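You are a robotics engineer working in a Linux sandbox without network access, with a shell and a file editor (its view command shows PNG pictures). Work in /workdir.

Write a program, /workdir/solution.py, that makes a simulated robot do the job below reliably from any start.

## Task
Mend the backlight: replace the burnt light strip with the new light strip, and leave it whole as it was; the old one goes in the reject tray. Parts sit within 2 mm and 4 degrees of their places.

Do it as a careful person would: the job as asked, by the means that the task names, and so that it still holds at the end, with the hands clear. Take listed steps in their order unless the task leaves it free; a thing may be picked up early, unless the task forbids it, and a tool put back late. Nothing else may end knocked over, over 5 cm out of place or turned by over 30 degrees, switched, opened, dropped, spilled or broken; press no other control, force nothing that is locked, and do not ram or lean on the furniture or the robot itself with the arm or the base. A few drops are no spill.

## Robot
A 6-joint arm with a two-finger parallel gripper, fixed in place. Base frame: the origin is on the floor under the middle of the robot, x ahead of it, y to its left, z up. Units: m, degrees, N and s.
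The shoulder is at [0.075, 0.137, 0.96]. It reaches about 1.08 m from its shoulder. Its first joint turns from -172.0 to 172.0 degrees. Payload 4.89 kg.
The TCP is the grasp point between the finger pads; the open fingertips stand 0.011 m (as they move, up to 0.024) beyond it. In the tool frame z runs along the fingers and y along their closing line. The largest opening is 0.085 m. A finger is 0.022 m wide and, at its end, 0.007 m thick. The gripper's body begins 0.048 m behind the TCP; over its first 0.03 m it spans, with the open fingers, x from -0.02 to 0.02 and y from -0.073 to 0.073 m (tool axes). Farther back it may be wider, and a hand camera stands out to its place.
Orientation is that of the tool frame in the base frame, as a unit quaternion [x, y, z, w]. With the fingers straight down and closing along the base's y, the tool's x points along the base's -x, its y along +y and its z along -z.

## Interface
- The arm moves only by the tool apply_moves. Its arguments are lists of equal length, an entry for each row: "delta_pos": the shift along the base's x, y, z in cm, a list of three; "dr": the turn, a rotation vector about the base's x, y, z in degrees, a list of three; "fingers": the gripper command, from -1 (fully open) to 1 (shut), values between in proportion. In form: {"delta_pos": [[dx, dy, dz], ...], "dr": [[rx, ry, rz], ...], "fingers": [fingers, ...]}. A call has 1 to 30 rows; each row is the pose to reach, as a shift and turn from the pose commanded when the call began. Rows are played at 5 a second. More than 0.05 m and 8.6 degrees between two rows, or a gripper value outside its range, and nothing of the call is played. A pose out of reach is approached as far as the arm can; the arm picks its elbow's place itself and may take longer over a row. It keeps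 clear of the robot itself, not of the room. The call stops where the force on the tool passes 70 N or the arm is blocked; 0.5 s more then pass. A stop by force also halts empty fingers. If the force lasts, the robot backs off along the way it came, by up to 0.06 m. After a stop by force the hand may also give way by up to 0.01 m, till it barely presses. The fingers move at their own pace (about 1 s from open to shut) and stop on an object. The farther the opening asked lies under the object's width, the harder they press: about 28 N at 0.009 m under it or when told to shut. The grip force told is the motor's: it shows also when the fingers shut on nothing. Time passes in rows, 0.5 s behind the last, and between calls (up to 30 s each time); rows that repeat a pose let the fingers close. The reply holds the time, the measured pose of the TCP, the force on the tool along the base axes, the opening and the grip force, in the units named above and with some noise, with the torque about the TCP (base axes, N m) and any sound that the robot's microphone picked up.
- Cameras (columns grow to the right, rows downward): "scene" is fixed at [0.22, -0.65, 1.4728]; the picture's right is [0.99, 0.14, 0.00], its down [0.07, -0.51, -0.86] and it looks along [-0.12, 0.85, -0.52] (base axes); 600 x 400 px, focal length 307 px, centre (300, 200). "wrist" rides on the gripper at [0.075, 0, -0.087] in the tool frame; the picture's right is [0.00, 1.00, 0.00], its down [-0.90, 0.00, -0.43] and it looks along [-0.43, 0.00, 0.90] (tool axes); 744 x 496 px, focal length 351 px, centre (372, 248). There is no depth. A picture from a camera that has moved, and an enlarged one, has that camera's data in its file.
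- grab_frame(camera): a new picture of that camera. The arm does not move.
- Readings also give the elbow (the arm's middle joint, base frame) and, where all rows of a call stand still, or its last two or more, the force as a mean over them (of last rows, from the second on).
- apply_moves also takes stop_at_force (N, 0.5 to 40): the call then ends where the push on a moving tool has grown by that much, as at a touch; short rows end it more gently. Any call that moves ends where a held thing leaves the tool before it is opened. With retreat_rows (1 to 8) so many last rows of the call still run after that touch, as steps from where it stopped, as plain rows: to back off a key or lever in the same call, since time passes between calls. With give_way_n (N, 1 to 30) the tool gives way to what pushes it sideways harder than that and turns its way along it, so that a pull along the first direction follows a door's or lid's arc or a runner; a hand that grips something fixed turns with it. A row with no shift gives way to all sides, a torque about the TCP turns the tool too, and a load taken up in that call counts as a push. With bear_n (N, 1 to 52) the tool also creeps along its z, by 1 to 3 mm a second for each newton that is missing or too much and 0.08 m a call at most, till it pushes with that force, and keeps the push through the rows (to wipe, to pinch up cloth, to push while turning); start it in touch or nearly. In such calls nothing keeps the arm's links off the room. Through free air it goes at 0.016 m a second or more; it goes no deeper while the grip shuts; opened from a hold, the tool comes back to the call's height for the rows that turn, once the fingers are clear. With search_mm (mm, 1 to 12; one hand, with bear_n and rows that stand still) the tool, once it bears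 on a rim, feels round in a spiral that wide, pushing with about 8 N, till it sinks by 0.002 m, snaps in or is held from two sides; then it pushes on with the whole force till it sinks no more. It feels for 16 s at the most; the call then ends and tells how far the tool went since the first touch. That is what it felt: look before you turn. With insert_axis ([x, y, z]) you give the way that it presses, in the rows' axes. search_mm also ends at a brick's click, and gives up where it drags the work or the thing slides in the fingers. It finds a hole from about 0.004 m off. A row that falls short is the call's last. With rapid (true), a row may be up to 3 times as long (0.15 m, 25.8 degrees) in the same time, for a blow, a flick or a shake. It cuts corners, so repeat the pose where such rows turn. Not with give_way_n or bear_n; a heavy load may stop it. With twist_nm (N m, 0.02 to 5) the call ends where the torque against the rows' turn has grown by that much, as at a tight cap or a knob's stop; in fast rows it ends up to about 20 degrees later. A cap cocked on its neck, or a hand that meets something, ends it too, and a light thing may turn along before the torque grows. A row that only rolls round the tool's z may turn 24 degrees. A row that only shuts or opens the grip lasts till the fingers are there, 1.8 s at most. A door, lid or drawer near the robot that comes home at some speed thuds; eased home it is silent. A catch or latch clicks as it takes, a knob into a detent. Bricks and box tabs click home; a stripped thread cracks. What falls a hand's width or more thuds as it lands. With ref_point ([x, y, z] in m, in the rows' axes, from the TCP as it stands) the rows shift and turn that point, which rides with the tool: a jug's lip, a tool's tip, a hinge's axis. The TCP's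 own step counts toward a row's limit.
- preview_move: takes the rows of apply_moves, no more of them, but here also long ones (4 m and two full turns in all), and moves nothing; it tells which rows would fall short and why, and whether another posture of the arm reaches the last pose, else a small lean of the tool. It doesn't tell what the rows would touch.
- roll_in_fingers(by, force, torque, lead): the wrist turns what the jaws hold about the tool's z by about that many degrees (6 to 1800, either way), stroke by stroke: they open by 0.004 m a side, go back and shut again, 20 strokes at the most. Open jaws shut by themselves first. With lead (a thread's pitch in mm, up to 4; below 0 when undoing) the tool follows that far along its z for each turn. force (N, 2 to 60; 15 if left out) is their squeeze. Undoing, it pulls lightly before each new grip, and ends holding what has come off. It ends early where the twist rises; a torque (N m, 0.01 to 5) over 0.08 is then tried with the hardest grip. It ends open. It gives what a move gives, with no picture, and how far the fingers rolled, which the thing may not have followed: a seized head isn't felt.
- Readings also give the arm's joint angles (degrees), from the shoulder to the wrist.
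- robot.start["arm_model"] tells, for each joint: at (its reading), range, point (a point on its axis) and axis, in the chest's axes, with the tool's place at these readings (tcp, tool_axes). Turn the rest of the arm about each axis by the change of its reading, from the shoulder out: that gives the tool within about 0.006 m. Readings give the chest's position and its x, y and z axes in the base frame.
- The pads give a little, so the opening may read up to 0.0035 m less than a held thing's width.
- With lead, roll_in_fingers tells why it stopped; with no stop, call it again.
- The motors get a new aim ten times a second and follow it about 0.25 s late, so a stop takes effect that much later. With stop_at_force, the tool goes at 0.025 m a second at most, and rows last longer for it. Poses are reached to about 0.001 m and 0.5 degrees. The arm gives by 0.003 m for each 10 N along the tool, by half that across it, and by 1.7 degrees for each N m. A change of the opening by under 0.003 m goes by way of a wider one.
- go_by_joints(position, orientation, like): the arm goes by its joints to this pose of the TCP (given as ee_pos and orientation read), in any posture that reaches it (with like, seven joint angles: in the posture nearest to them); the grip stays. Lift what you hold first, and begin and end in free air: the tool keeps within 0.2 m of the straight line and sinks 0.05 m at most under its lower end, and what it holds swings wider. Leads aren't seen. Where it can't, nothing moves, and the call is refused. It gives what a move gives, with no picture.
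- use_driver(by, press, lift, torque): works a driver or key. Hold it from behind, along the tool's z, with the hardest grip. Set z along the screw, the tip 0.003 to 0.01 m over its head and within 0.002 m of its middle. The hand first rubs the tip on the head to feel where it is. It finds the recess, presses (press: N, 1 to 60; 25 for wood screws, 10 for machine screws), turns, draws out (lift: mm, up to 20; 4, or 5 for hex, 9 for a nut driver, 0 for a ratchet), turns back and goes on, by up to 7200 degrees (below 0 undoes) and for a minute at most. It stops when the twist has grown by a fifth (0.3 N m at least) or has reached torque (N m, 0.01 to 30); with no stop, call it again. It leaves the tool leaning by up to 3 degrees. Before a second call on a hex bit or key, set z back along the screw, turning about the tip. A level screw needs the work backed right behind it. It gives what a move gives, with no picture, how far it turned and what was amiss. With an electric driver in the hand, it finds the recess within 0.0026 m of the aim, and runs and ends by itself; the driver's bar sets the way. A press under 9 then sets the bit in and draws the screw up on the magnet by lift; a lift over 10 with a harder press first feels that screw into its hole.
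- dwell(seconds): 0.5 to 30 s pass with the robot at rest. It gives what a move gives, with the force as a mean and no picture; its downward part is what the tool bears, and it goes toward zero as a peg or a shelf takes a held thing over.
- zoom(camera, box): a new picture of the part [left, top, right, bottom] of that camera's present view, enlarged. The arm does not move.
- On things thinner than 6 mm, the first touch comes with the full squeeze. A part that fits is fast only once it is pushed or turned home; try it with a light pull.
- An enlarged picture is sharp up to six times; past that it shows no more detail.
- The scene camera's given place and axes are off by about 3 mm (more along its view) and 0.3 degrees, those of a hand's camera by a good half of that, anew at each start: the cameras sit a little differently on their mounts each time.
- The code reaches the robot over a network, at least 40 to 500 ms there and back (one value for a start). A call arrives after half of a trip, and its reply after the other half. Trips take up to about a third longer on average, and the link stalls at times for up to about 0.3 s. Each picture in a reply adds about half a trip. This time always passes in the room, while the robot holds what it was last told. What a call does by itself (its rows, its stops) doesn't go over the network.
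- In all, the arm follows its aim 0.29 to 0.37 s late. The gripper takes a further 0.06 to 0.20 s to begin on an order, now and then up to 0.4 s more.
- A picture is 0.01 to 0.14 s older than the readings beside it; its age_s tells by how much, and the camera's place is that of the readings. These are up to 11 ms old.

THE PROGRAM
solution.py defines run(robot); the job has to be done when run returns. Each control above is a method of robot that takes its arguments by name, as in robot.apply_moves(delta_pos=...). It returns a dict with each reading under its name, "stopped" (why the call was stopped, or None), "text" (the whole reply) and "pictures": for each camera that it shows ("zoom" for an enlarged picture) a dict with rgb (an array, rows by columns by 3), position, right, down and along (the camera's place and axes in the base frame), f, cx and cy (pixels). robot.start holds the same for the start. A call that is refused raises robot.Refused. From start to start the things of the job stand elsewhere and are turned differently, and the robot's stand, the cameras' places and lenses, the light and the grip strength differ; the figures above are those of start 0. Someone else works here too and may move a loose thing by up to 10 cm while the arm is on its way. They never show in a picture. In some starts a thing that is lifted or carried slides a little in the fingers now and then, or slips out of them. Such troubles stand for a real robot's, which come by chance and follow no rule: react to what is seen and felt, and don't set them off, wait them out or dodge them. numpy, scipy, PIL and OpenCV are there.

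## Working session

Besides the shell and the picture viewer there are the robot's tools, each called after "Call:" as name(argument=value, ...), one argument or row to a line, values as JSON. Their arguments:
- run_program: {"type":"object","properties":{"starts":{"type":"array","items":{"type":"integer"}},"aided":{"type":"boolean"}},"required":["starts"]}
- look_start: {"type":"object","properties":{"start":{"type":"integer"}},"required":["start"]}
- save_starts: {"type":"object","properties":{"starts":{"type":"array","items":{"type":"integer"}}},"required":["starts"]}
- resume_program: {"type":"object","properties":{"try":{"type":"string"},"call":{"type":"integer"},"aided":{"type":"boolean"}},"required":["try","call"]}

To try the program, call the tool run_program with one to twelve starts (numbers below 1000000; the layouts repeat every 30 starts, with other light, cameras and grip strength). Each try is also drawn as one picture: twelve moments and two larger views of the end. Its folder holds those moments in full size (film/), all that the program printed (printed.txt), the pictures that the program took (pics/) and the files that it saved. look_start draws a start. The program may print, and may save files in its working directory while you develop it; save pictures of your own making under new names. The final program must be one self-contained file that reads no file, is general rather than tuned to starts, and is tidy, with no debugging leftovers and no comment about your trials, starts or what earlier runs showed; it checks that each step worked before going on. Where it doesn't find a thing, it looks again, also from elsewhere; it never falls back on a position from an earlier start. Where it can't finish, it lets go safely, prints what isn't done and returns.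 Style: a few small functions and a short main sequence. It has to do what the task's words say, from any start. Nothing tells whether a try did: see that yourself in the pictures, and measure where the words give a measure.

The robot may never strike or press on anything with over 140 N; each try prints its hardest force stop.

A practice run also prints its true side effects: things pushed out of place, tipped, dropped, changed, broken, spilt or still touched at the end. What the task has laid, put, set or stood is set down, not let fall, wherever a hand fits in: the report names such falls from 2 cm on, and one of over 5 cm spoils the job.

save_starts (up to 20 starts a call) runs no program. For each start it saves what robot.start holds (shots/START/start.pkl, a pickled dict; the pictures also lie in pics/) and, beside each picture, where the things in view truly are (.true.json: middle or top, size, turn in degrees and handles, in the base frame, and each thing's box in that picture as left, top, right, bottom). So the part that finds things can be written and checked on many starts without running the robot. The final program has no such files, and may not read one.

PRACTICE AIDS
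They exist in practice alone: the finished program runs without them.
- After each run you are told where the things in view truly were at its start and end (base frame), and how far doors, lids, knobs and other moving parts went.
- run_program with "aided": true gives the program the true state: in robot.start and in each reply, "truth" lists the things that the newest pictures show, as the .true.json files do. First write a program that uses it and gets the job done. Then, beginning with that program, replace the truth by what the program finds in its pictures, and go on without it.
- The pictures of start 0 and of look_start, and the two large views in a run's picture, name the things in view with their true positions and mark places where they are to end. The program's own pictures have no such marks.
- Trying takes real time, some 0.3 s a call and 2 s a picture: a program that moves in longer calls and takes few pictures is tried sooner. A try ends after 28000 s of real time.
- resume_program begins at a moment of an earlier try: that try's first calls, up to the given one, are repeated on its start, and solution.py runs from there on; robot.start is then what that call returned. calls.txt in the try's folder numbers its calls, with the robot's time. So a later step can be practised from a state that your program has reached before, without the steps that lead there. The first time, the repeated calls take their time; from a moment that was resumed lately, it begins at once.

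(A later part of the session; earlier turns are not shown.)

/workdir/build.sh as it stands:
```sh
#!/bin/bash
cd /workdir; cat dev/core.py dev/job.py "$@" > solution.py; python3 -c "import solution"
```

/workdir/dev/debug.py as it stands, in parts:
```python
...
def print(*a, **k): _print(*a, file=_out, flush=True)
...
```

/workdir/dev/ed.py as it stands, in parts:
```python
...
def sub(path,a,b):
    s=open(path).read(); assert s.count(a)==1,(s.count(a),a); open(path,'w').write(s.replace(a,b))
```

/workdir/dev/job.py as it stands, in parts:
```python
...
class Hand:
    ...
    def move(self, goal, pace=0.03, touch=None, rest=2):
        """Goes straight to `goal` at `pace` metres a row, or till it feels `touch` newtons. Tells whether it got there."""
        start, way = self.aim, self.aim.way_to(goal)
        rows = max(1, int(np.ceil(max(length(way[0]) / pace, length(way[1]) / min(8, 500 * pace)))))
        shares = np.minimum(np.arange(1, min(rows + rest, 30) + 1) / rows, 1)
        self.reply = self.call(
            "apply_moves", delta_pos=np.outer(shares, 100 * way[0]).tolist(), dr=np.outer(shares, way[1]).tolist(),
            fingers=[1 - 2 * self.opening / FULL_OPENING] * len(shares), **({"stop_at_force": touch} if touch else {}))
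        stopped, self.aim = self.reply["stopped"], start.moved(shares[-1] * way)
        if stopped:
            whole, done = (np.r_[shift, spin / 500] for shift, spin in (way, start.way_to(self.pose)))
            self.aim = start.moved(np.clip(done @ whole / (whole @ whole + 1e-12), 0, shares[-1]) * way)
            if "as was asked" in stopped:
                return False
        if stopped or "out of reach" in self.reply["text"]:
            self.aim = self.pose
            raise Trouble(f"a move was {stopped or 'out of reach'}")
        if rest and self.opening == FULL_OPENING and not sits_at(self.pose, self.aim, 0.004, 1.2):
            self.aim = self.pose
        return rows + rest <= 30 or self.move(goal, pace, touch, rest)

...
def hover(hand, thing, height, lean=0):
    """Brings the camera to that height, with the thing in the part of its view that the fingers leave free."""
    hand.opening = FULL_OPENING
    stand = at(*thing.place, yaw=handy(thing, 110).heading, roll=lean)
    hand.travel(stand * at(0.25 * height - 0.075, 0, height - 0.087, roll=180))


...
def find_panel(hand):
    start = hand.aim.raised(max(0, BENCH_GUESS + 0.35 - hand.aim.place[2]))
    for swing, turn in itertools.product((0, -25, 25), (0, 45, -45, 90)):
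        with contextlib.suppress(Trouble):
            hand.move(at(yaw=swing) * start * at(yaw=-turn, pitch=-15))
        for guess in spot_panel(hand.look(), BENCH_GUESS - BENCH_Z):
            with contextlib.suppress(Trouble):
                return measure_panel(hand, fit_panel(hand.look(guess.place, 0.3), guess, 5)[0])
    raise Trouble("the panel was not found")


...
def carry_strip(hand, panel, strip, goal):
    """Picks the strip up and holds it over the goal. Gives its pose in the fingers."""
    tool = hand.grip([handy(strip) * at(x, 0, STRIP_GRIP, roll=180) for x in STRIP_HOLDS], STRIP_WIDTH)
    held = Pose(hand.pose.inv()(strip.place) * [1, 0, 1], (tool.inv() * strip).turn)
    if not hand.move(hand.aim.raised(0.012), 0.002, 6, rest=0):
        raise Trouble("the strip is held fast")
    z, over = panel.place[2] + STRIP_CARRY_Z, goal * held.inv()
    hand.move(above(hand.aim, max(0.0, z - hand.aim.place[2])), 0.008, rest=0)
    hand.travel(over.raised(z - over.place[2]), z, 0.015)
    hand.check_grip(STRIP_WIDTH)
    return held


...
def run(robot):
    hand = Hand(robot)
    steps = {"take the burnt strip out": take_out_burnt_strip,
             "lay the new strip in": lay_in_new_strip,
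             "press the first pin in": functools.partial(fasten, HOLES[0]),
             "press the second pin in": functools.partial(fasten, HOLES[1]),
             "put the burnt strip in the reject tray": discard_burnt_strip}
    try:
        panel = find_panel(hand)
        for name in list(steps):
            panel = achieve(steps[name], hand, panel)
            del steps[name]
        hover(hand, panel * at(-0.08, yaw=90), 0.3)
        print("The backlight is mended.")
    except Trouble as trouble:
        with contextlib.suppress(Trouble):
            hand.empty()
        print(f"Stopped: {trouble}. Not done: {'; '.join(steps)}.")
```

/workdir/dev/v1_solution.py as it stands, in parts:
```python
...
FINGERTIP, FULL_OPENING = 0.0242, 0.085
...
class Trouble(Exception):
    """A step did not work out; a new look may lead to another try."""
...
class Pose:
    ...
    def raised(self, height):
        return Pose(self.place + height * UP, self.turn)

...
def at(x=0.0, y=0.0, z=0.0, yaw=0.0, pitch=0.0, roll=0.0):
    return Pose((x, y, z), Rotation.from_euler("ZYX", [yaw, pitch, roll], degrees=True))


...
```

```bash
cd /workdir && cat dev/debug.py dev/cfg.py dev/lg.py dev/rp.py dev/ed.py rep.sh; ls runs | tail -30
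```

```text
# ---- DEBUG ----
import json as _json, traceback as _tb
np.set_printoptions(suppress=True, linewidth=200)
class _D:
    frame = None; truth = []; n = 0; depth = 0; log = []; mode = None; left = None; rng = None; drops = 1
    def arm(what, a, b):
        if _D.mode == what and _D.drops > 0 and _D.left is None: _D.left = _D.rng.uniform(a, b); _D.drops -= 1
_out = open('dbg.txt', 'w') if __name__ != 'solution' else None
_print = print
def print(*a, **k): _print(*a, file=_out, flush=True)
def _r(v, k=1): return '(' + ','.join(f'{x:.{k}f}' for x in v) + ')'
def _fmt(v):
    if isinstance(v, Pose):
        p = v if _D.frame is None else _D.frame.inv() * v
        return f'{_r(p.place * 1e3)}h{p.heading:.1f}t{p.tilt:.1f}' + (_r(np.degrees(p.turn.apply(UP)[:2])) if 1.5 < p.tilt < 30 else '')
    if isinstance(v, (float, np.floating)): return f'{v:.3f}'
    if isinstance(v, (tuple, list)): return ' '.join(_fmt(x) for x in v[:3] if isinstance(x, (Pose, float, bool, np.bool_)))
    return str(v)[:30]
def _truth(kinds):
    o = []
    for t in _D.truth:
        if any(k in t['name'] for k in kinds) and _D.frame is not None:
            l = _D.frame.inv()(t.get('centre', t.get('top'))) * 1e3
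            if 'pin' in t['name'] and abs(abs(l[1]) - 60) < 3 and abs(abs(l[0]) - 82.5) < 3 and t['tilt'] < 3: continue
            o.append(f"{t['name'][:3]}{_r(l)}h{(t['yaw'] - _D.frame.heading) % 360 - 180:.0f}t{t.get('tilt')}")
    return ' TRUE ' + ' '.join(o) if o else ''
class _Robot:
    def __init__(s, r): s.r, s.start, s.Refused, s.last = r, r.start, r.Refused, r.start
    def __getattr__(s, name):
        def call(**kw):
            cut = False
            if name == 'apply_moves' and _D.left is not None and kw['fingers'][0] > 0.99 and s.last['width'] > 0.005:
                way = length(np.array(kw['delta_pos'])) / 100
                if way[-1] > _D.left:
                    k = int(np.argmax(way > _D.left)); rows = np.minimum(np.arange(min(k + 4, 30)), len(way) - 1); cut = True
                    kw = dict(delta_pos=[kw['delta_pos'][i] for i in rows], dr=[kw['dr'][i] for i in rows], fingers=[1.0 if i < k else 1 - 2 * (s.last['width'] + 0.008) / 0.085 for i in rows])
                    _D.left = None
                else: _D.left -= way[-1]
            rep = getattr(s.r, name)(**kw); _D.n += 1
            if cut:
                rep = dict(s.r.apply_moves(delta_pos=[[0, 0, 0]] * 4, dr=[[0, 0, 0]] * 4, fingers=[1.0] * 4)); _D.n += 1
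                rep['stopped'] = 'FAKE: FAKE the held thing left the tool; the commanded pose is now the measured one'
            if 'ee_pos' in rep: s.last = rep
            if rep.get('pictures') and rep.get('truth'): _D.truth = rep['truth']
            _D.log.append(dict(n=_D.n, name=name, truth=rep.get('truth') if rep.get('pictures') else None, heard=rep.get('heard'), stopped=rep.get('stopped'),
                               aim=list(_D.hand.aim.place), mount=[list(_D.hand.mount.place), list(_D.hand.mount.turn.as_quat())],
                               **{k: s.last.get(k) for k in ('ee_pos', 'orientation', 'force', 'mean force', 'width', 'time_s', 'joint angles')}))
            if rep.get('heard') or rep.get('stopped'):
                p = np.array(s.last['ee_pos']); p = p if _D.frame is None else _D.frame.inv()(p)
                print(f"  #{_D.n} {s.last['time_s']:.0f}s", _r(p * 1e3), 'F', _r(s.last['force']), 'w', s.last['width'], rep.get('heard') or '', (rep.get('stopped') or '').split(':', 1)[-1][:14 if 'the force on' in (rep.get('stopped') or '') else 120])
            return rep
        return call
def _wrap(name, kinds=(), owner=None):
    f = getattr(owner, name, None) if owner else globals().get(name)
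    if f is None: return
    def g(*a, **k):
        n = _D.n
        try: v = f(*a, **k)
        except Trouble as e:
            print(f'#{n}-{_D.n} {name} TROUBLE {e}' + _truth(kinds)); raise
        if name == 'measure_panel':
            print('panel', _fmt(v), 'mount', _r(_D.hand.mount.place * 1e3), _r(_D.hand.mount.turn.as_euler('ZYX', degrees=True), 2))
            if _D.frame is None: _D.frame = v
        if name.startswith('held'):
            T = _D.hand.pose.inv()
            print(f'#{n}-{_D.n} {name}', 'was', _r(a[1].place * 1e3), 'is', _r(v.place * 1e3), _r((at(roll=180) * v).turn.as_euler('ZYX', degrees=True)), 'TRUE', [(_r(T(t['centre']) * 1e3), t['tilt']) for t in _D.truth if 'centre' in t and length(T(t['centre'])) < 0.045])
            return v
        print(f'#{n}-{_D.n} {name}', '' if v is None else _fmt(v), _truth(kinds))
        return v
    setattr(owner, name, g) if owner else globals().__setitem__(name, g)
_init = Hand.__init__
def _i(s, r): _init(s, r); _D.hand = s
Hand.__init__ = _i
_cs, _cp = carry_strip, carry_pin
def carry_strip(hand, panel, strip, goal):
    far = length((strip.place - goal.place)[:2])
    if far > 0.1: _D.arm('new' if goal is panel else 'old' if goal.place[2] > panel.place[2] else 'tray', 0.02, far + 0.02)
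    return _cs(hand, panel, strip, goal)
def carry_pin(hand, panel, pin, goal):
    _D.arm('pin', 0.015, length((pin.place - goal.place)[:2]) + 0.02)
    return _cp(hand, panel, pin, goal)
for _n in ('take_out_burnt_strip', 'lay_in_new_strip', 'fasten', 'discard_burnt_strip'): _wrap(_n)
for _n, _k in dict(measure_panel=['panel'], follow_panel=['panel'], measure_strip=['new', 'burnt'], measure_pin=['pin'], find_tray=['tray'], held_pin=['pin'], held_strip=['new','burnt']).items(): _wrap(_n, _k)
_run = run
def run(robot):
    _D.rng = np.random.default_rng(int(robot.start['pictures']['wrist']['rgb'].sum()))
    if MODES: _D.mode = _D.rng.choice(MODES); _D.drops = DROPS.get(_D.mode, 1); print('MODE', _D.mode)
    try: _run(_Robot(robot))
    except Exception: print(_tb.format_exc()[-900:])
    print('END', _D.n, 'calls', _D.log[-1]['time_s'] if _D.log else 0, 's', _truth(['pin', 'new', 'burnt', 'panel']))
    _json.dump(dict(log=_D.log, frame=None if _D.frame is None else [list(_D.frame.place), _D.frame.heading]), open('log.json', 'w'))

MODES=[]; DROPS={}
exec(open('/workdir/dev/rp.py').read())
V=views(sys.argv[1]); F=V.frame
for rng in sys.argv[2:]:
    a,b=map(int,rng.split('-'))
    for e in V.log:
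        if a<=e['n']<=b and e['name'][0]=='a':
            nx=V.log[min(V.log.index(e)+1,len(V.log)-1)]
            print(e['n'],e['time_s'],np.round(F.inv()(e['ee_pos'])*1e3,1).tolist(),'aim',np.round(F.inv()(nx['aim'])*1e3,1).tolist(),np.round((F.inv()*Pose(e['ee_pos'],Rotation.from_quat(e['orientation']))*at(roll=180)).turn.as_euler('ZYX',degrees=True),1).tolist(),e['force'],e['width'],e['heard'] or '',(e['stopped'] or '')[8:30])
import sys,time,json,glob,re; sys.path.insert(0,'/workdir/dev')
from io_ import *
exec(open('/workdir/dev/core.py').read()+open('/workdir/dev/job.py').read())
def views(run):
    """call number -> View"""
    L=json.load(open(f'/workdir/runs/{run}/log.json')); fs=[f for f in sorted(glob.glob(f'/workdir/runs/{run}/pics/*.png'),key=lambda f:int(f.split('/')[-1].split('_')[0]))]
    es=[e for e in L['log'] if e['name'] in('zoom','grab_frame')]; fs=fs[len(fs)-len(es):]
    class D(dict):
        def __missing__(s,n):
            e,f=s.idx[n]; v=View(load(f),Pose(e['ee_pos'],Rotation.from_quat(e['orientation'])),Pose(e['mount'][0],Rotation.from_quat(e['mount'][1]))); v.file=f; v.e=e; return v
    d=D(); d.idx={e['n']:(e,f) for e,f in zip(es,fs)}; d.log=L['log']; d.frame=at(*L['frame'][0],L['frame'][1]) if L['frame'] else None
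    return d
def im8(v): return (v.rgb*255).astype(np.uint8)
def blue8(v,k=400): return np.repeat(np.clip(128+v.blueness*k,0,255).astype(np.uint8)[...,None],3,2)
def dots(im,px,c=(255,0,0),r=1):
    for p in np.reshape(px,(-1,2)): cv2.circle(im,tuple(int(x) for x in p.round()),r,c)
    return im
def sheet(ims,cols=3,w=600,out='/tmp/a.png'):
    ims=[cv2.resize(i,(w,w*2//3),interpolation=cv2.INTER_AREA) for i in ims]
    while len(ims)%cols: ims.append(ims[0]*0)
    Image.fromarray(np.vstack([np.hstack(ims[i:i+cols]) for i in range(0,len(ims),cols)])).save(out)
def pp(p,F=Pose()):
    p=F.inv()*p; return f"{np.round(p.place*1e3,1)} h{p.heading:.1f} t{p.tilt:.1f} {np.round(np.degrees(p.turn.apply(UP)[:2]),1)}"
import re
def put(path,code):
    """replace top-level defs/classes by name (append if new)"""
    s=open(path).read()
    for block in re.split(r'\n\n\n(?=\S)',code.strip('\n')):
        name=re.match(r'(def|class) (\w+)',block).group(0)
        m=re.search(r'^'+name+r'\b.*?(?=\n\n\n\S|\n*\Z)',s,re.S|re.M)
        s=s[:m.start()]+block+s[m.end():] if m else s.rstrip('\n')+'\n\n\n'+block+'\n'
    open(path,'w').write(s)
def sub(path,a,b):
    s=open(path).read(); assert s.count(a)==1,(s.count(a),a); open(path,'w').write(s.replace(a,b))
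#!/bin/bash
# rep.sh NNN pattern
cd /workdir; for r in $(ls -dv runs/$1_*); do echo "== $r"; grep -E "$2" $r/dbg.txt | sed -e 's/; the commanded pose.*//' | cut -c1-${3:-170}; done
021_start29
021_start30
021_start31
021_start32
021_start33
021_start34
021_start35
021_start36
022_start31
023_start31
023_start37
023_start38
023_start39
023_start40
023_start41
023_start42
023_start43
024_start104
024_start105
024_start106
024_start107
024_start108
024_start109
024_start110
024_start111
024_start112
024_start113
024_start114
024_start115
025_start114
```

```bash
cd /workdir && ls runs/024_start114 runs/024_start114/film; cat runs/024_start114/printed.txt; sed -n 1,110p runs/024_start114/calls.txt | cut -c1-200
```

```text
runs/024_start114:
calls.txt
film
film.png
pics
printed.txt
solution.py

runs/024_start114/film:
00_0s.png
01_26s.png
02_54s.png
03_78s.png
04_102s.png
05_130s.png
06_158s.png
07_197s.png
08_248s.png
09_313s.png
10_394s.png
11_469s.png
Looking again: the strip is held fast.
Looking again: a pin is missing.
Looking again: a pin is missing.
Looking again: a pin is missing.
Looking again: a pin is missing.
Looking again: a pin is missing.
Looking again: a pin is missing.
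Stopped: no success in 6 tries. Not done: press the first pin in; press the second pin in; put the burnt strip in the reject tray.
1 1.5 s apply_moves
2 1.7 s grab_frame
3 2.0 s zoom
4 5.2 s apply_moves
5 5.3 s grab_frame
6 9.1 s apply_moves
7 9.2 s grab_frame
8 10.4 s apply_moves
9 14.0 s apply_moves
10 14.2 s grab_frame
11 17.9 s apply_moves
12 18.1 s grab_frame
13 20.4 s apply_moves
14 20.6 s grab_frame
15 22.0 s apply_moves
16 25.6 s apply_moves
17 25.7 s grab_frame
18 27.3 s apply_moves
19 29.4 s apply_moves
20 29.5 s grab_frame
21 35.9 s apply_moves
22 36.1 s grab_frame
23 39.8 s apply_moves
24 40.0 s grab_frame
25 42.0 s apply_moves
26 43.4 s apply_moves
27 43.6 s zoom
28 45.5 s apply_moves
29 45.6 s zoom
30 47.4 s apply_moves
31 49.4 s apply_moves
32 51.2 s apply_moves
33 53.8 s apply_moves
34 56.2 s apply_moves
35 59.8 s apply_moves
36 62.8 s apply_moves
37 65.6 s apply_moves
38 67.5 s apply_moves
39 69.3 s apply_moves
40 70.7 s apply_moves
41 72.1 s apply_moves
42 72.2 s zoom
43 74.1 s apply_moves
44 74.3 s zoom
45 75.5 s apply_moves
46 78.1 s apply_moves
47 79.5 s apply_moves
48 79.7 s zoom
49 81.6 s apply_moves
50 81.7 s zoom
51 83.5 s apply_moves
52 85.5 s apply_moves
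53 87.3 s apply_moves
54 89.9 s apply_moves
55 92.3 s apply_moves
56 95.9 s apply_moves
57 98.9 s apply_moves
58 101.9 s apply_moves
59 103.7 s apply_moves
60 105.5 s apply_moves
61 106.9 s apply_moves
62 108.3 s apply_moves
63 108.5 s zoom
64 110.4 s apply_moves
65 110.6 s zoom
66 112.3 s apply_moves
67 113.7 s apply_moves
68 115.3 s apply_moves
69 117.3 s apply_moves
70 119.1 s apply_moves
71 121.7 s apply_moves
72 124.1 s apply_moves
73 126.0 s apply_moves
74 127.5 s apply_moves
75 129.9 s apply_moves
76 131.7 s apply_moves
77 133.7 s apply_moves
78 135.6 s apply_moves
79 139.2 s apply_moves
80 139.3 s grab_frame
81 140.9 s apply_moves
82 142.7 s apply_moves
83 142.9 s grab_frame
84 148.2 s apply_moves
85 148.3 s grab_frame
86 152.1 s apply_moves
87 152.2 s grab_frame
88 154.2 s apply_moves
89 155.6 s apply_moves
90 155.8 s zoom
91 157.7 s apply_moves
92 157.9 s zoom
93 159.1 s apply_moves
94 161.7 s apply_moves
95 163.1 s apply_moves
96 163.2 s zoom
97 165.2 s apply_moves
98 165.3 s zoom
99 167.2 s apply_moves
100 168.6 s apply_moves
101 170.2 s apply_moves
102 172.2 s apply_moves
103 174.0 s apply_moves
104 176.6 s apply_moves
105 179.2 s apply_moves
106 181.3 s apply_moves
107 182.8 s apply_moves
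108 186.1 s apply_moves
109 187.7 s apply_moves
110 189.4 s apply_moves
```

```bash
cd /workdir && cat runs/025_start114/dbg.txt | cut -c1-220 | head -40; python3 dev/lg.py 025_start114 30-90
```

```text
panel (519.7,378.4,776.2)h134.9t0.0 mount (75.1,-1.4,-88.3) (90.03,0.09,-25.46)
#3-14 measure_panel (0.0,0.0,0.0)h0.0t0.0  TRUE bac(-0.5,0.0,-7.2)h0t0
#14-17 follow_panel (-0.3,0.1,0.0)h-0.1t0.0  TRUE bac(-0.5,0.0,-7.2)h0t0
#20-24 measure_strip (0.6,-0.5,-0.1)h-0.3t0.3  TRUE new(255.5,0.3,-19.2)h90t0 bur(-0.5,0.0,2.8)h0t0
#24-29 measure_pin (82.6,0.0,0.3)h-0.1t0.3  TRUE sup(82.9,0.1,6.8)h0t0 sup(-82.5,-0.0,6.8)h0t0
  #35 59s (82.8,0.1,38.5) F (0.8,0.3,-1.2) w 0.0088 pop 
#39-44 measure_pin (82.3,0.4,5.0)h-0.1t1.3  TRUE sup(82.9,0.1,11.8)h0t1 sup(-82.5,-0.0,6.8)h0t0
#44-50 measure_pin (-82.4,0.1,0.5)h-0.1t0.1  TRUE sup(82.9,0.1,11.8)h0t1 sup(-82.5,-0.0,6.8)h0t0
  #56 95s (-82.2,0.4,38.8) F (0.2,0.5,0.0) w 0.0089 pop 
#60-65 measure_pin (-82.6,0.0,4.6)h-0.1t1.0  TRUE sup(82.9,0.1,11.8)h0t1 sup(-82.5,-0.0,10.8)h0t0
  #77 134s (-135.6,72.1,32.6) F (0.0,0.0,0.7) w 0.0159   the force on 
#17-80 take_out_burnt_strip  
#80-83 follow_panel (0.1,0.3,0.0)h0.0t0.0  TRUE bac(-0.5,0.0,-7.2)h0t0
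#86-90 measure_strip (-135.5,71.0,12.8)h44.5t0.5  TRUE new(255.5,0.3,-19.2)h90t0 bur(-135.6,71.3,16.8)h45t0
#83-90 take_out_burnt_strip True 
#90-93 follow_panel (-0.1,0.1,0.0)h-0.1t0.0  TRUE bac(-0.5,0.0,-7.2)h0t0
#96-100 measure_strip (255.0,0.3,-22.1)h90.1t0.1  TRUE new(255.5,0.3,-19.2)h90t0 bur(-135.6,71.3,16.8)h45t0
#110-110 held_strip was (0.1,0.0,17.6) is (0.2,-0.1,17.6) (-0.1,0.0,-0.9) TRUE [('(0.9,0.1,15.1)', 0)]
  #111 197s (0.4,0.2,19.6) F (0.5,-0.5,-0.5) w 0.0161   the force on 
#93-114 lay_in_new_strip  
#114-117 follow_panel (0.1,0.1,0.0)h-0.0t0.0  TRUE bac(-0.5,0.0,-7.2)h0t0
#120-124 measure_strip (0.4,0.3,0.1)h0.0t0.2  TRUE new(0.2,0.8,2.8)h0t0 bur(-135.6,71.3,16.8)h45t0
#117-124 lay_in_new_strip True 
#124-127 follow_panel (-0.2,0.3,0.0)h0.0t0.0  TRUE bac(-0.5,0.0,-7.2)h0t0
#127-132 measure_pin   TRUE sup(-194.3,14.0,19.8)h45t0
#135-139 measure_strip (-135.5,71.0,12.7)h44.5t0.6  TRUE new(0.2,0.8,2.8)h0t0 bur(-135.6,71.3,16.8)h45t0
#139-144 measure_pin (-77.1,129.6,14.0)h44.5t0.5  TRUE sup(-77.7,129.4,19.8)h45t0 sup(-194.3,14.0,19.8)h45t0
#155-156 held_pin was (0.3,0.0,28.5) is (0.3,0.0,28.1) (0.0,0.2,0.0) TRUE [('(0.1,-0.2,22.5)', 0)]
  #159 282s (82.2,0.1,34.2) F (0.2,0.3,-0.2) w 0.0088   the force on 
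  #160 285s (82.3,0.2,28.3) F (0.2,-0.7,0.6) w 0.0088 snap  the force on 
#127-163 fasten  
#163-166 follow_panel (-0.2,0.5,0.0)h0.0t0.0  TRUE bac(-0.5,0.0,-7.2)h0t0
#166-171 measure_pin (82.6,0.1,-0.0)h0.0t0.4  TRUE sup(82.9,0.1,5.8)h0t0 sup(-194.3,14.0,19.8)h45t0
#166-171 fasten True 
#171-174 follow_panel (-0.0,0.5,0.0)h-0.0t0.0  TRUE bac(-0.5,0.0,-7.2)h0t0
#174-179 measure_pin   TRUE sup(82.9,0.1,5.8)h0t0 sup(-194.3,14.0,19.8)h45t0
#182-186 measure_strip (-135.4,71.0,13.1)h44.4t0.5  TRUE new(0.9,0.1,2.8)h0t0 bur(-135.6,71.3,16.8)h45t0
#186-191 measure_pin (-194.9,14.0,13.8)h44.4t0.3  TRUE sup(-194.3,14.0,19.8)h45t0
#201-202 held_pin was (0.5,-0.0,27.4) is (0.5,0.0,27.3) (0.0,-0.3,0.0) TRUE [('(0.2,0.1,20.7)', 0)]
  #205 364s (-82.2,-0.1,35.4) F (-0.1,0.1,1.1) w 0.0088   the force on 
30 46.7 [81.9, 1.6, 57.7] aim [82.6, 0.0, 57.5] [-0.3, -0.1, -0.1] [0.5, 0.9, 0.8] 0.0206  
31 48.7 [81.9, 1.6, 57.7] aim [82.6, 0.0, 57.5] [-0.3, -0.1, -0.1] [-0.2, 0.3, -0.8] 0.0206  
32 50.5 [82.8, 0.8, 34.2] aim [82.6, 0.0, 33.5] [-0.3, -0.2, -0.2] [0.9, 0.1, -0.3] 0.0206  
33 53.1 [82.8, 0.3, 27.6] aim [82.6, 0.0, 27.5] [-0.3, -0.2, -0.2] [-0.9, 0.3, 0.5] 0.0206  
34 55.5 [82.8, 0.3, 27.6] aim [82.6, 0.0, 27.5] [-0.3, -0.1, -0.1] [0.2, 0.4, 0.2] 0.0088  
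35 59.1 [82.8, 0.1, 38.5] aim [82.6, 0.0, 38.5] [-0.3, -0.1, -0.1] [0.8, 0.3, -1.2] 0.0088 pop 
36 62.2 [82.9, 0.1, 32.9] aim [82.6, 0.0, 30.5] [-0.3, -0.1, -0.1] [-0.1, -0.7, 4.2] 0.0088  
37 65.0 [82.9, 0.1, 32.9] aim [82.6, 0.0, 30.5] [-0.3, -0.1, -0.1] [-0.3, 0.6, 0.5] 0.0194  
38 66.8 [82.9, 0.4, 43.3] aim [82.6, 0.0, 42.5] [-0.3, -0.1, -0.1] [-0.5, -0.5, 0.3] 0.0194  
39 68.6 [82.5, -0.4, 80.3] aim [82.6, 0.0, 80.1] [-0.3, -0.1, -0.1] [0.0, -0.5, -0.1] 0.0194  
40 70.0 [6.5, 0.6, 80.3] aim [7.2, 0.1, 80.1] [-0.3, -0.3, -0.1] [0.5, -0.9, 0.8] 0.0296  
41 71.4 [5.7, 0.6, 57.5] aim [7.2, 0.1, 57.5] [-0.3, -0.1, -0.1] [0.0, -0.6, 0.1] 0.0296  
43 73.5 [82.7, 0.3, 56.6] aim [82.2, -0.1, 57.5] [-0.3, -0.1, -0.1] [1.2, -0.4, 0.6] 0.0296  
45 74.9 [83.1, 1.4, 80.0] aim [82.2, -0.1, 80.1] [-0.3, -0.2, -0.2] [0.0, 0.4, 0.1] 0.0296  
46 77.5 [-158.2, 1.7, 80.4] aim [-157.8, 0.5, 80.1] [-0.3, -0.3, -0.1] [-0.5, 0.1, -0.2] 0.0296  
47 78.9 [-157.7, 2.1, 57.9] aim [-157.8, 0.5, 57.5] [-0.3, -0.1, -0.1] [0.6, 0.8, 0.0] 0.0296  
49 80.9 [-81.7, 1.0, 57.3] aim [-82.8, 0.3, 57.5] [-0.3, -0.0, -0.1] [-0.8, -1.0, -0.8] 0.0296  
51 82.9 [-81.9, 1.0, 57.3] aim [-82.4, 0.1, 57.7] [-0.3, -0.1, -0.1] [1.2, 0.1, 0.1] 0.0197  
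52 84.9 [-81.9, 1.0, 57.3] aim [-82.4, 0.1, 57.7] [-0.3, -0.1, -0.1] [0.0, -0.1, -0.4] 0.0197  
53 86.7 [-82.4, -0.2, 32.7] aim [-82.4, 0.1, 33.7] [-0.3, -0.1, -0.1] [-0.3, -0.4, 0.2] 0.0197  
54 89.3 [-81.3, -0.4, 28.2] aim [-82.4, 0.1, 27.7] [-0.3, -0.1, -0.1] [0.0, 0.1, 0.4] 0.0197  
55 91.7 [-82.2, -0.3, 28.2] aim [-82.4, 0.1, 27.7] [-0.3, -0.1, -0.1] [-0.3, 1.0, 0.0] 0.0089  
56 95.3 [-82.2, 0.4, 38.8] aim [-82.4, 0.1, 38.7] [-0.3, -0.1, -0.1] [0.2, 0.5, 0.0] 0.0089 pop 
57 98.3 [-82.0, 0.1, 32.9] aim [-82.4, 0.1, 30.7] [-0.3, -0.1, -0.3] [2.5, 1.3, 4.7] 0.0089  
58 101.6 [-82.0, 0.1, 32.9] aim [-82.4, 0.1, 30.7] [-0.3, -0.1, -0.3] [0.0, 0.6, -0.6] 0.0198  
59 103.4 [-82.5, 1.0, 42.6] aim [-82.4, 0.1, 42.7] [-0.3, -0.1, -0.3] [1.9, 0.2, 0.2] 0.0198  
60 105.2 [-81.9, 0.3, 80.5] aim [-82.4, 0.1, 80.1] [-0.3, -0.1, -0.3] [0.1, 1.0, -0.8] 0.0198  
61 106.6 [-157.1, 1.0, 78.8] aim [-157.8, 0.5, 80.1] [-0.3, -0.1, -0.3] [-0.9, 0.1, 0.0] 0.0296  
62 108.0 [-157.1, 0.9, 57.0] aim [-157.8, 0.5, 57.5] [-0.3, 0.2, -0.2] [-0.2, 0.7, -0.2] 0.0296  
64 110.1 [-82.3, 2.2, 55.9] aim [-82.8, 0.3, 57.5] [-0.3, 0.2, -0.2] [-1.2, 0.2, 1.1] 0.0296  
66 112.1 [-83.0, 0.7, 79.5] aim [-82.8, 0.3, 80.1] [-0.3, 0.1, -0.1] [-0.3, 0.0, 0.5] 0.027  
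67 113.5 [1.3, -0.9, 78.6] aim [0.7, -0.5, 80.1] [-0.3, 0.4, -0.0] [-0.2, 0.4, -0.6] 0.027  
68 115.2 [0.3, 0.8, 46.7] aim [0.7, -0.5, 47.6] [-0.3, 0.2, -0.1] [0.4, -0.1, -0.1] 0.027  
69 117.2 [0.3, 0.9, 46.8] aim [0.7, -0.5, 47.6] [-0.3, 0.2, -0.1] [0.5, 0.7, 0.7] 0.027  
70 119.0 [1.3, -0.3, 23.8] aim [0.7, -0.5, 23.6] [-0.3, 0.3, 0.0] [-0.2, -0.7, 0.0] 0.027  
71 121.6 [0.6, -0.2, 18.2] aim [0.7, -0.5, 17.6] [-0.3, 0.2, -0.1] [-0.9, 0.0, 0.5] 0.027  
72 124.0 [0.6, -0.2, 18.2] aim [0.7, -0.5, 17.6] [-0.3, 0.3, 0.0] [0.5, -0.1, 0.7] 0.0159  
73 126.2 [0.8, -0.2, 30.2] aim [0.7, -0.5, 29.6] [-0.3, 0.3, -0.1] [-0.2, 0.3, 0.2] 0.0159  
74 127.6 [1.6, -0.0, 48.9] aim [0.7, -0.5, 49.0] [-0.3, 0.3, 0.0] [0.1, 0.0, 0.5] 0.0159  
75 131.0 [-135.9, 72.0, 49.8] aim [-136.2, 71.3, 49.0] [44.7, -0.0, -0.1] [0.1, 0.6, -0.7] 0.0159  
76 132.6 [-135.3, 70.8, 33.4] aim [-136.2, 71.3, 33.3] [44.7, -0.1, -0.1] [0.3, 0.4, 0.2] 0.0159  
77 134.0 [-135.6, 72.1, 32.6] aim [-136.2, 71.3, 32.6] [44.7, -0.0, -0.1] [0.0, 0.0, 0.7] 0.0159  in row 4: the force on
78 136.5 [-135.6, 72.1, 32.6] aim [-136.2, 71.3, 32.6] [44.7, -0.0, -0.1] [0.2, -0.4, -0.2] 0.0266  
79 138.3 [-136.1, 70.8, 44.9] aim [-136.2, 71.3, 44.6] [44.7, -0.0, -0.1] [-0.3, -0.7, -0.6] 0.0266  
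80 140.1 [-135.8, 71.5, 80.2] aim [-136.2, 71.3, 80.1] [44.7, -0.0, -0.1] [0.3, 0.5, -0.2] 0.0266  
81 142.0 [-136.1, 70.6, 133.3] aim [-136.2, 71.3, 133.0] [44.7, 0.2, -0.1] [0.1, -0.9, -0.2] 0.0851  
82 144.4 [1.0, -19.8, 132.4] aim [-0.3, -19.9, 133.0] [90.0, -0.3, 0.0] [0.7, -0.2, 0.3] 0.0851  
84 146.1 [-0.1, -19.7, 211.9] aim [-0.3, -19.9, 213.0] [89.8, -0.1, -0.0] [-0.6, 1.2, 0.5] 0.0851  
85 148.2 [0.6, 71.2, 213.2] aim [0.0, 70.3, 213.0] [90.0, 0.0, -0.1] [0.5, 0.0, 0.2] 0.0851  
87 153.3 [-113.0, 52.3, 113.1] aim [-115.5, 52.1, 114.7] [134.2, 0.1, -0.1] [-0.3, 0.1, -0.2] 0.0851  
89 157.3 [-154.5, 52.4, 116.1] aim [-155.2, 52.0, 115.9] [44.6, 0.1, -0.2] [-0.2, 0.5, 0.4] 0.0851  
```

```bash
cd /workdir && cat > solution.py <<'E'
import numpy as np
def show(r):
    for t in r.get('truth') or []:
        if any(k in t['name'] for k in ('pin','burnt')): print('  ',t['name'],t.get('centre'),t.get('yaw'),t.get('tilt'))
def run(robot):
    print(robot.start['text'][:600])
    show(robot.grab_frame(camera='wrist')); show(robot.grab_frame(camera='scene'))
    r=robot.apply_moves(delta_pos=[[0,0,0.2*k] for k in range(1,7)],dr=[[0,0,0]]*6,fingers=[1.0]*6,stop_at_force=6)
    print(r['text'][:700])
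    show(robot.grab_frame(camera='wrist')); show(robot.grab_frame(camera='scene'))
E
```

```text
(no output)
```

Call:
resume_program(
  try="024_start114",
  call=72,
  aided=true,
)

```text
start 114: the program ran to its end; ended at 127 s after 5 calls; force stops 0; side effects: bl strip burnt is still touched; picture: runs/026_start114/film.png
truly, at the start (base frame, m): light strip middle [0.477, 0.336, 0.779], turned -45.0 degrees; new light strip middle [0.339, 0.559, 0.757], turned 45.0 degrees; light strip middle [0.562, 0.421, 0.779], turned -45.0 degrees; support pin middle [0.419, 0.394, 0.783], turned -45.0 degrees; support pin middle [0.536, 0.278, 0.783], turned -45.0 degrees; support pin middle [0.461, 0.437, 0.783], turned -45.0 degrees; support pin middle [0.578, 0.32, 0.783], turned -45.0 degrees; support pin middle [0.504, 0.479, 0.783], turned -45.0 degrees; support pin middle [0.62, 0.363, 0.783], turned -45.0 degrees; burnt light strip middle [0.52, 0.378, 0.779], turned -45.0 degrees; reject tray top [0.789, 0.211, 0.744], turned -34.0 degrees; backlight panel middle [0.52, 0.378, 0.769], turned -45.0 degrees; leaflet middle [0.675, 0.539, 0.883], turned -46.0 degrees
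truly, at the end (base frame, m): light strip middle [0.477, 0.336, 0.779], turned -45.0 degrees; new light strip middle [0.339, 0.559, 0.757], turned 45.0 degrees; light strip middle [0.562, 0.421, 0.779], turned -45.0 degrees; support pin middle [0.419, 0.394, 0.783], turned -45.0 degrees; support pin middle [0.461, 0.437, 0.794], turned -46.0 degrees; support pin middle [0.578, 0.321, 0.794], turned -45.0 degrees; support pin middle [0.504, 0.479, 0.783], turned -45.0 degrees; burnt light strip middle [0.519, 0.379, 0.79], turned -45.0 degrees; reject tray top [0.789, 0.211, 0.744], turned -34.0 degrees; backlight panel middle [0.52, 0.378, 0.769], turned -45.0 degrees; leaflet middle [0.675, 0.539, 0.883], turned -46.0 degrees; reject tray middle [0.789, 0.211, 0.753], turned -34.0 degrees; green loom middle [0.824, 0.074, 0.743]
time_s: 124.1
ee_pos: [0.5197, 0.3783, 0.7938]
orientation: [0.386, 0.923, 0.0, 0.004]
force: [-0.3, -0.6, 0.3]
mean force: [-0.06, -0.17, 0.22]
ft_torque: [-0.01, 0.0, 0.03]
width: 0.016
gripper_force: 31.1
joint angles: [26.6, 30.6, 0.0, 107.2, 138.0, 90.3, 72.0]
elbow: [0.249, 0.1028, 1.3254]
joints allow a turn about the tool's z of: [100.0, -240.0]
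chest position: [-0.0001, 0.0001, 0.96]
chest axes: [[1.0, 0.0, 0.0], [0.0, 1.0, 0.0], [0.0, 0.0, 1.0]]
   support pin [0.419, 0.394, 0.783] -45.0 0
   support pin [0.536, 0.278, 0.783] -45.0 0
   support pin [0.461, 0.437, 0.787] -45.0 1
   support pin [0.578, 0.32, 0.787] -45.0 0
   support pin [0.504, 0.479, 0.783] -45.0 0
   support pin [0.62, 0.362, 0.783] -45.0 0
   burnt light strip [0.52, 0.378, 0.779] -45.0 0
   support pin [0.419, 0.394, 0.783] -45.0 0
   support pin [0.536, 0.278, 0.783] -45.0 0
   support pin [0.461, 0.437, 0.787] -45.0 1
   support pin [0.578, 0.32, 0.787] -45.0 0
   support pin [0.504, 0.479, 0.783] -45.0 0
   support pin [0.62, 0.362, 0.783] -45.0 0
   burnt light strip [0.52, 0.379, 0.779] -45.0 0
time_s: 126.6
ee_pos: [0.5192, 0.3794, 0.8057]
orientation: [0.386, 0.923, 0.0, 0.003]
force: [1.0, -0.8, -1.2]
ft_torque: [0.01, 0.01, -0.01]
width: 0.016
gripper_force: 30.5
joint angles: [26.7, 29.4, 0.0, 106.8, 136.4, 90.3, 72.1]
elbow: [0.2449, 0.0977, 1.3295]
joints allow a turn about the tool's z of: [100.0, -240.0]
chest position: [-0.0001, 0.0001, 0.96]
chest axes: [[1.0, 0.0, 0.0], [0.0, 1.0, 0.0], [0.0, 0.0, 1.0]]
   support pin [0.419, 0.394, 0.783] -45.0 0
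   support pin [0.461, 0.437, 0.794] -46.0 0
   support pin [0.578, 0.321, 0.794] -45.0 0
   support pin [0.504, 0.479, 0.783] -45.0 0
   burnt light strip [0.519, 0.38, 0.791] -45.0 0
   support pin [0.419, 0.394, 0.783] -45.0 0
   support pin [0.461, 0.437, 0.794] -46.0 0
   support pin [0.578, 0.321, 0.794] -45.0 0
   support pin [0.504, 0.479, 0.783] -45.0 0
   burnt light strip [0.519, 0.379, 0.791] -45.0 0
```

```bash
cd /workdir && cat > solution.py <<'E'
import numpy as np
def show(r):
    for t in r.get('truth') or []:
        if any(k in t['name'] for k in ('pin','burnt')): print('  ',t['name'],t.get('centre'),t.get('yaw'),t.get('tilt'))
def run(robot):
    print(robot.start['text'][:900])
    show(robot.grab_frame(camera='scene'))
E
```

```text
(no output)
```

Call:
resume_program(
  try="024_start114",
  call=73,
  aided=true,
)

```text
start 114: the program ran to its end; ended at 126 s after 1 calls; force stops 0; side effects: bl strip burnt is still touched; picture: runs/027_start114/film.png
truly, at the start (base frame, m): light strip middle [0.477, 0.336, 0.779], turned -45.0 degrees; new light strip middle [0.339, 0.559, 0.757], turned 45.0 degrees; light strip middle [0.562, 0.421, 0.779], turned -45.0 degrees; support pin middle [0.419, 0.394, 0.783], turned -45.0 degrees; support pin middle [0.536, 0.278, 0.783], turned -45.0 degrees; support pin middle [0.461, 0.437, 0.783], turned -45.0 degrees; support pin middle [0.578, 0.32, 0.783], turned -45.0 degrees; support pin middle [0.504, 0.479, 0.783], turned -45.0 degrees; support pin middle [0.62, 0.363, 0.783], turned -45.0 degrees; burnt light strip middle [0.52, 0.378, 0.779], turned -45.0 degrees; reject tray top [0.789, 0.211, 0.744], turned -34.0 degrees; backlight panel middle [0.52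, 0.378, 0.769], turned -45.0 degrees; leaflet middle [0.675, 0.539, 0.883], turned -46.0 degrees
truly, at the end (base frame, m): light strip middle [0.477, 0.336, 0.779], turned -45.0 degrees; new light strip middle [0.339, 0.559, 0.757], turned 45.0 degrees; light strip middle [0.562, 0.421, 0.779], turned -45.0 degrees; support pin middle [0.419, 0.394, 0.783], turned -45.0 degrees; support pin middle [0.536, 0.278, 0.783], turned -45.0 degrees; support pin middle [0.458, 0.44, 0.79], turned -68.0 degrees; support pin middle [0.574, 0.322, 0.79], turned -37.0 degrees; support pin middle [0.504, 0.479, 0.783], turned -45.0 degrees; support pin middle [0.62, 0.362, 0.783], turned -45.0 degrees; burnt light strip middle [0.519, 0.379, 0.784], turned -45.0 degrees; reject tray top [0.789, 0.211, 0.744], turned -34.0 degrees; backlight panel middle [0.52, 0.378, 0.769], turned -45.0 degrees; leaflet middle [0.675, 0.539, 0.883], turned -46.0 degrees; reject tray middle [0.789, 0.211, 0.753], turned -34.0 degrees; green loom middle [0.824, 0.074, 0.743]; green plug middle [0.906, 0.157, 0.745], turned -45.0 degrees
time_s: 126.0
ee_pos: [0.5193, 0.3791, 0.7985]
orientation: [0.386, 0.923, 0.0, 0.003]
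force: [-0.3, -0.6, 0.0]
ft_torque: [-0.01, -0.03, 0.02]
width: 0.016
gripper_force: 31.0
joint angles: [26.7, 30.1, 0.0, 107.0, 137.4, 90.3, 72.1]
elbow: [0.2484, 0.1017, 1.3296]
joints allow a turn about the tool's z of: [100.0, -240.0]
chest position: [-0.0001, 0.0001, 0.96]
chest axes: [[1.0, 0.0, 0.0], [0.0, 1.0, 0.0], [0.0, 0.0, 1.0]]
stopped in row 6: the force on the tool changed by as much as was asked; the commanded pose now lies on the row's line, as far along as the tool got
   support pin [0.419, 0.394, 0.783] -45.0 0
   support pin [0.536, 0.278, 0.783] -45.0 0
   support pin [0.458, 0.44, 0.79] -68.0 20
   support pin [0.574, 0.322, 0.79] -36.0 20
   support pin [0.504, 0.479, 0.783] -45.0 0
   support pin [0.62, 0.362, 0.783] -45.0 0
   burnt light strip [0.519, 0.379, 0.784] -45.0 0
```

```bash
cd /workdir && cat > solution.py <<'E'
import numpy as np
def show(r):
    return [(t['name'][:3],t.get('centre'),t.get('tilt')) for t in r.get('truth') or [] if 'burnt' in t['name'] or ('pin' in t['name'] and abs(t['centre'][0]+t['centre'][1]-0.898)<0.02)]
def run(robot):
    for k in range(12):
        r=robot.apply_moves(delta_pos=[[0,0,0.1]]*5,dr=[[0,0,0]]*5,fingers=[1.0]*5)
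        print(r['ee_pos'],r.get('mean force'),r.get('heard'),show(robot.grab_frame(camera='scene')))
E
```

```text
(no output)
```

Call:
resume_program(
  try="024_start114",
  call=72,
  aided=true,
)

```text
start 114: the program ran to its end; ended at 149 s after 24 calls; force stops 0; side effects: bl strip burnt is still touched; picture: runs/028_start114/film.png
truly, at the start (base frame, m): light strip middle [0.477, 0.336, 0.779], turned -45.0 degrees; new light strip middle [0.339, 0.559, 0.757], turned 45.0 degrees; light strip middle [0.562, 0.421, 0.779], turned -45.0 degrees; support pin middle [0.419, 0.394, 0.783], turned -45.0 degrees; support pin middle [0.536, 0.278, 0.783], turned -45.0 degrees; support pin middle [0.461, 0.437, 0.783], turned -45.0 degrees; support pin middle [0.578, 0.32, 0.783], turned -45.0 degrees; support pin middle [0.504, 0.479, 0.783], turned -45.0 degrees; support pin middle [0.62, 0.363, 0.783], turned -45.0 degrees; burnt light strip middle [0.52, 0.378, 0.779], turned -45.0 degrees; reject tray top [0.789, 0.211, 0.744], turned -34.0 degrees; backlight panel middle [0.52, 0.378, 0.769], turned -45.0 degrees; leaflet middle [0.675, 0.539, 0.883], turned -46.0 degrees
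truly, at the end (base frame, m): light strip middle [0.477, 0.336, 0.779], turned -45.0 degrees; new light strip middle [0.339, 0.559, 0.757], turned 45.0 degrees; light strip middle [0.562, 0.421, 0.779], turned -45.0 degrees; support pin middle [0.419, 0.394, 0.783], turned -45.0 degrees; support pin middle [0.461, 0.438, 0.794], turned -49.0 degrees; support pin middle [0.577, 0.322, 0.794], turned -31.0 degrees; support pin middle [0.504, 0.479, 0.783], turned -45.0 degrees; burnt light strip middle [0.52, 0.38, 0.791], turned -45.0 degrees; reject tray top [0.789, 0.211, 0.744], turned -34.0 degrees; backlight panel middle [0.52, 0.378, 0.769], turned -45.0 degrees; leaflet middle [0.675, 0.539, 0.883], turned -46.0 degrees; reject tray middle [0.789, 0.211, 0.753], turned -34.0 degrees; green loom middle [0.824, 0.074, 0.743]
[0.5195, 0.3786, 0.7945] [-0.18, -0.29, 0.05] None [('sup', [0.461, 0.437, 0.787], 1), ('sup', [0.578, 0.32, 0.787], 0), ('bur', [0.52, 0.378, 0.78], 0)]
[0.5192, 0.3788, 0.7956] [1.18, -1.74, -0.81] None [('sup', [0.461, 0.437, 0.787], 1), ('sup', [0.578, 0.32, 0.787], 0), ('bur', [0.52, 0.379, 0.781], 0)]
[0.5194, 0.3788, 0.797] [-0.02, -0.14, -0.44] None [('sup', [0.461, 0.437, 0.787], 1), ('sup', [0.578, 0.32, 0.787], 0), ('bur', [0.52, 0.379, 0.782], 0)]
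[0.5191, 0.3795, 0.7976] [1.13, -1.8, -0.77] None [('sup', [0.461, 0.438, 0.787], 5), ('sup', [0.577, 0.321, 0.787], 4), ('bur', [0.519, 0.379, 0.783], 0)]
[0.519, 0.3789, 0.7986] [2.53, -1.08, -3.4] None [('sup', [0.461, 0.437, 0.788], 1), ('sup', [0.578, 0.32, 0.787], 0), ('bur', [0.519, 0.379, 0.784], 0)]
[0.5191, 0.3789, 0.7987] [0.66, -0.96, -2.91] None [('sup', [0.461, 0.437, 0.788], 0), ('sup', [0.578, 0.32, 0.787], 0), ('bur', [0.519, 0.379, 0.784], 0)]
[0.519, 0.3788, 0.8009] [0.16, -0.31, -1.6] None [('sup', [0.461, 0.437, 0.79], 0), ('sup', [0.578, 0.32, 0.79], 0), ('bur', [0.519, 0.379, 0.786], 0)]
[0.5185, 0.3796, 0.8017] [0.15, -0.11, -0.13] None [('sup', [0.46, 0.438, 0.79], 0), ('sup', [0.576, 0.321, 0.79], 0), ('bur', [0.519, 0.38, 0.787], 0)]
[0.5195, 0.3802, 0.8024] [-0.15, 0.09, -0.28] None [('sup', [0.461, 0.438, 0.791], 0), ('sup', [0.577, 0.322, 0.791], 0), ('bur', [0.519, 0.38, 0.788], 0)]
[0.5193, 0.3801, 0.8036] [-0.06, -0.47, -0.27] None [('sup', [0.461, 0.438, 0.792], 0), ('sup', [0.577, 0.322, 0.792], 0), ('bur', [0.519, 0.38, 0.789], 0)]
[0.5193, 0.38, 0.8045] [0.02, 0.0, 0.05] None [('sup', [0.461, 0.438, 0.793], 0), ('sup', [0.577, 0.322, 0.793], 0), ('bur', [0.519, 0.38, 0.79], 0)]
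[0.5195, 0.3802, 0.8055] [0.03, -0.03, -0.34] None [('sup', [0.461, 0.438, 0.794], 0), ('sup', [0.577, 0.322, 0.794], 0), ('bur', [0.52, 0.38, 0.791], 0)]
```

```bash
cd /workdir && python3 - <<'E'
import sys; sys.path.insert(0,'dev')
from ed import *
J='dev/job.py'
sub(J,'''            self.aim = self.pose
            raise Trouble(f"a move was {stopped or 'out of reach'}")
''','''            self.aim = self.pose
            if stopped or self.opening < FULL_OPENING:
                raise Trouble(f"a move was {stopped or 'out of reach'}")
            return False
''')
sub(J,'''        with contextlib.suppress(Trouble):
            hand.move(at(yaw=swing) * start * at(yaw=-turn, pitch=-15))
''','''        hand.move(at(yaw=swing) * start * at(yaw=-turn, pitch=-15))
''')
sub(J,"0.002, 6, rest=0)","0.002, 15, rest=0)")
sub(J,"        hover(hand, panel * at(-0.08, yaw=90), 0.3)\n","        hand.move(hand.aim.raised(0.08))\n")
E
./build.sh dev/debug.py dev/cfg.py
```

```text
(no output)
```

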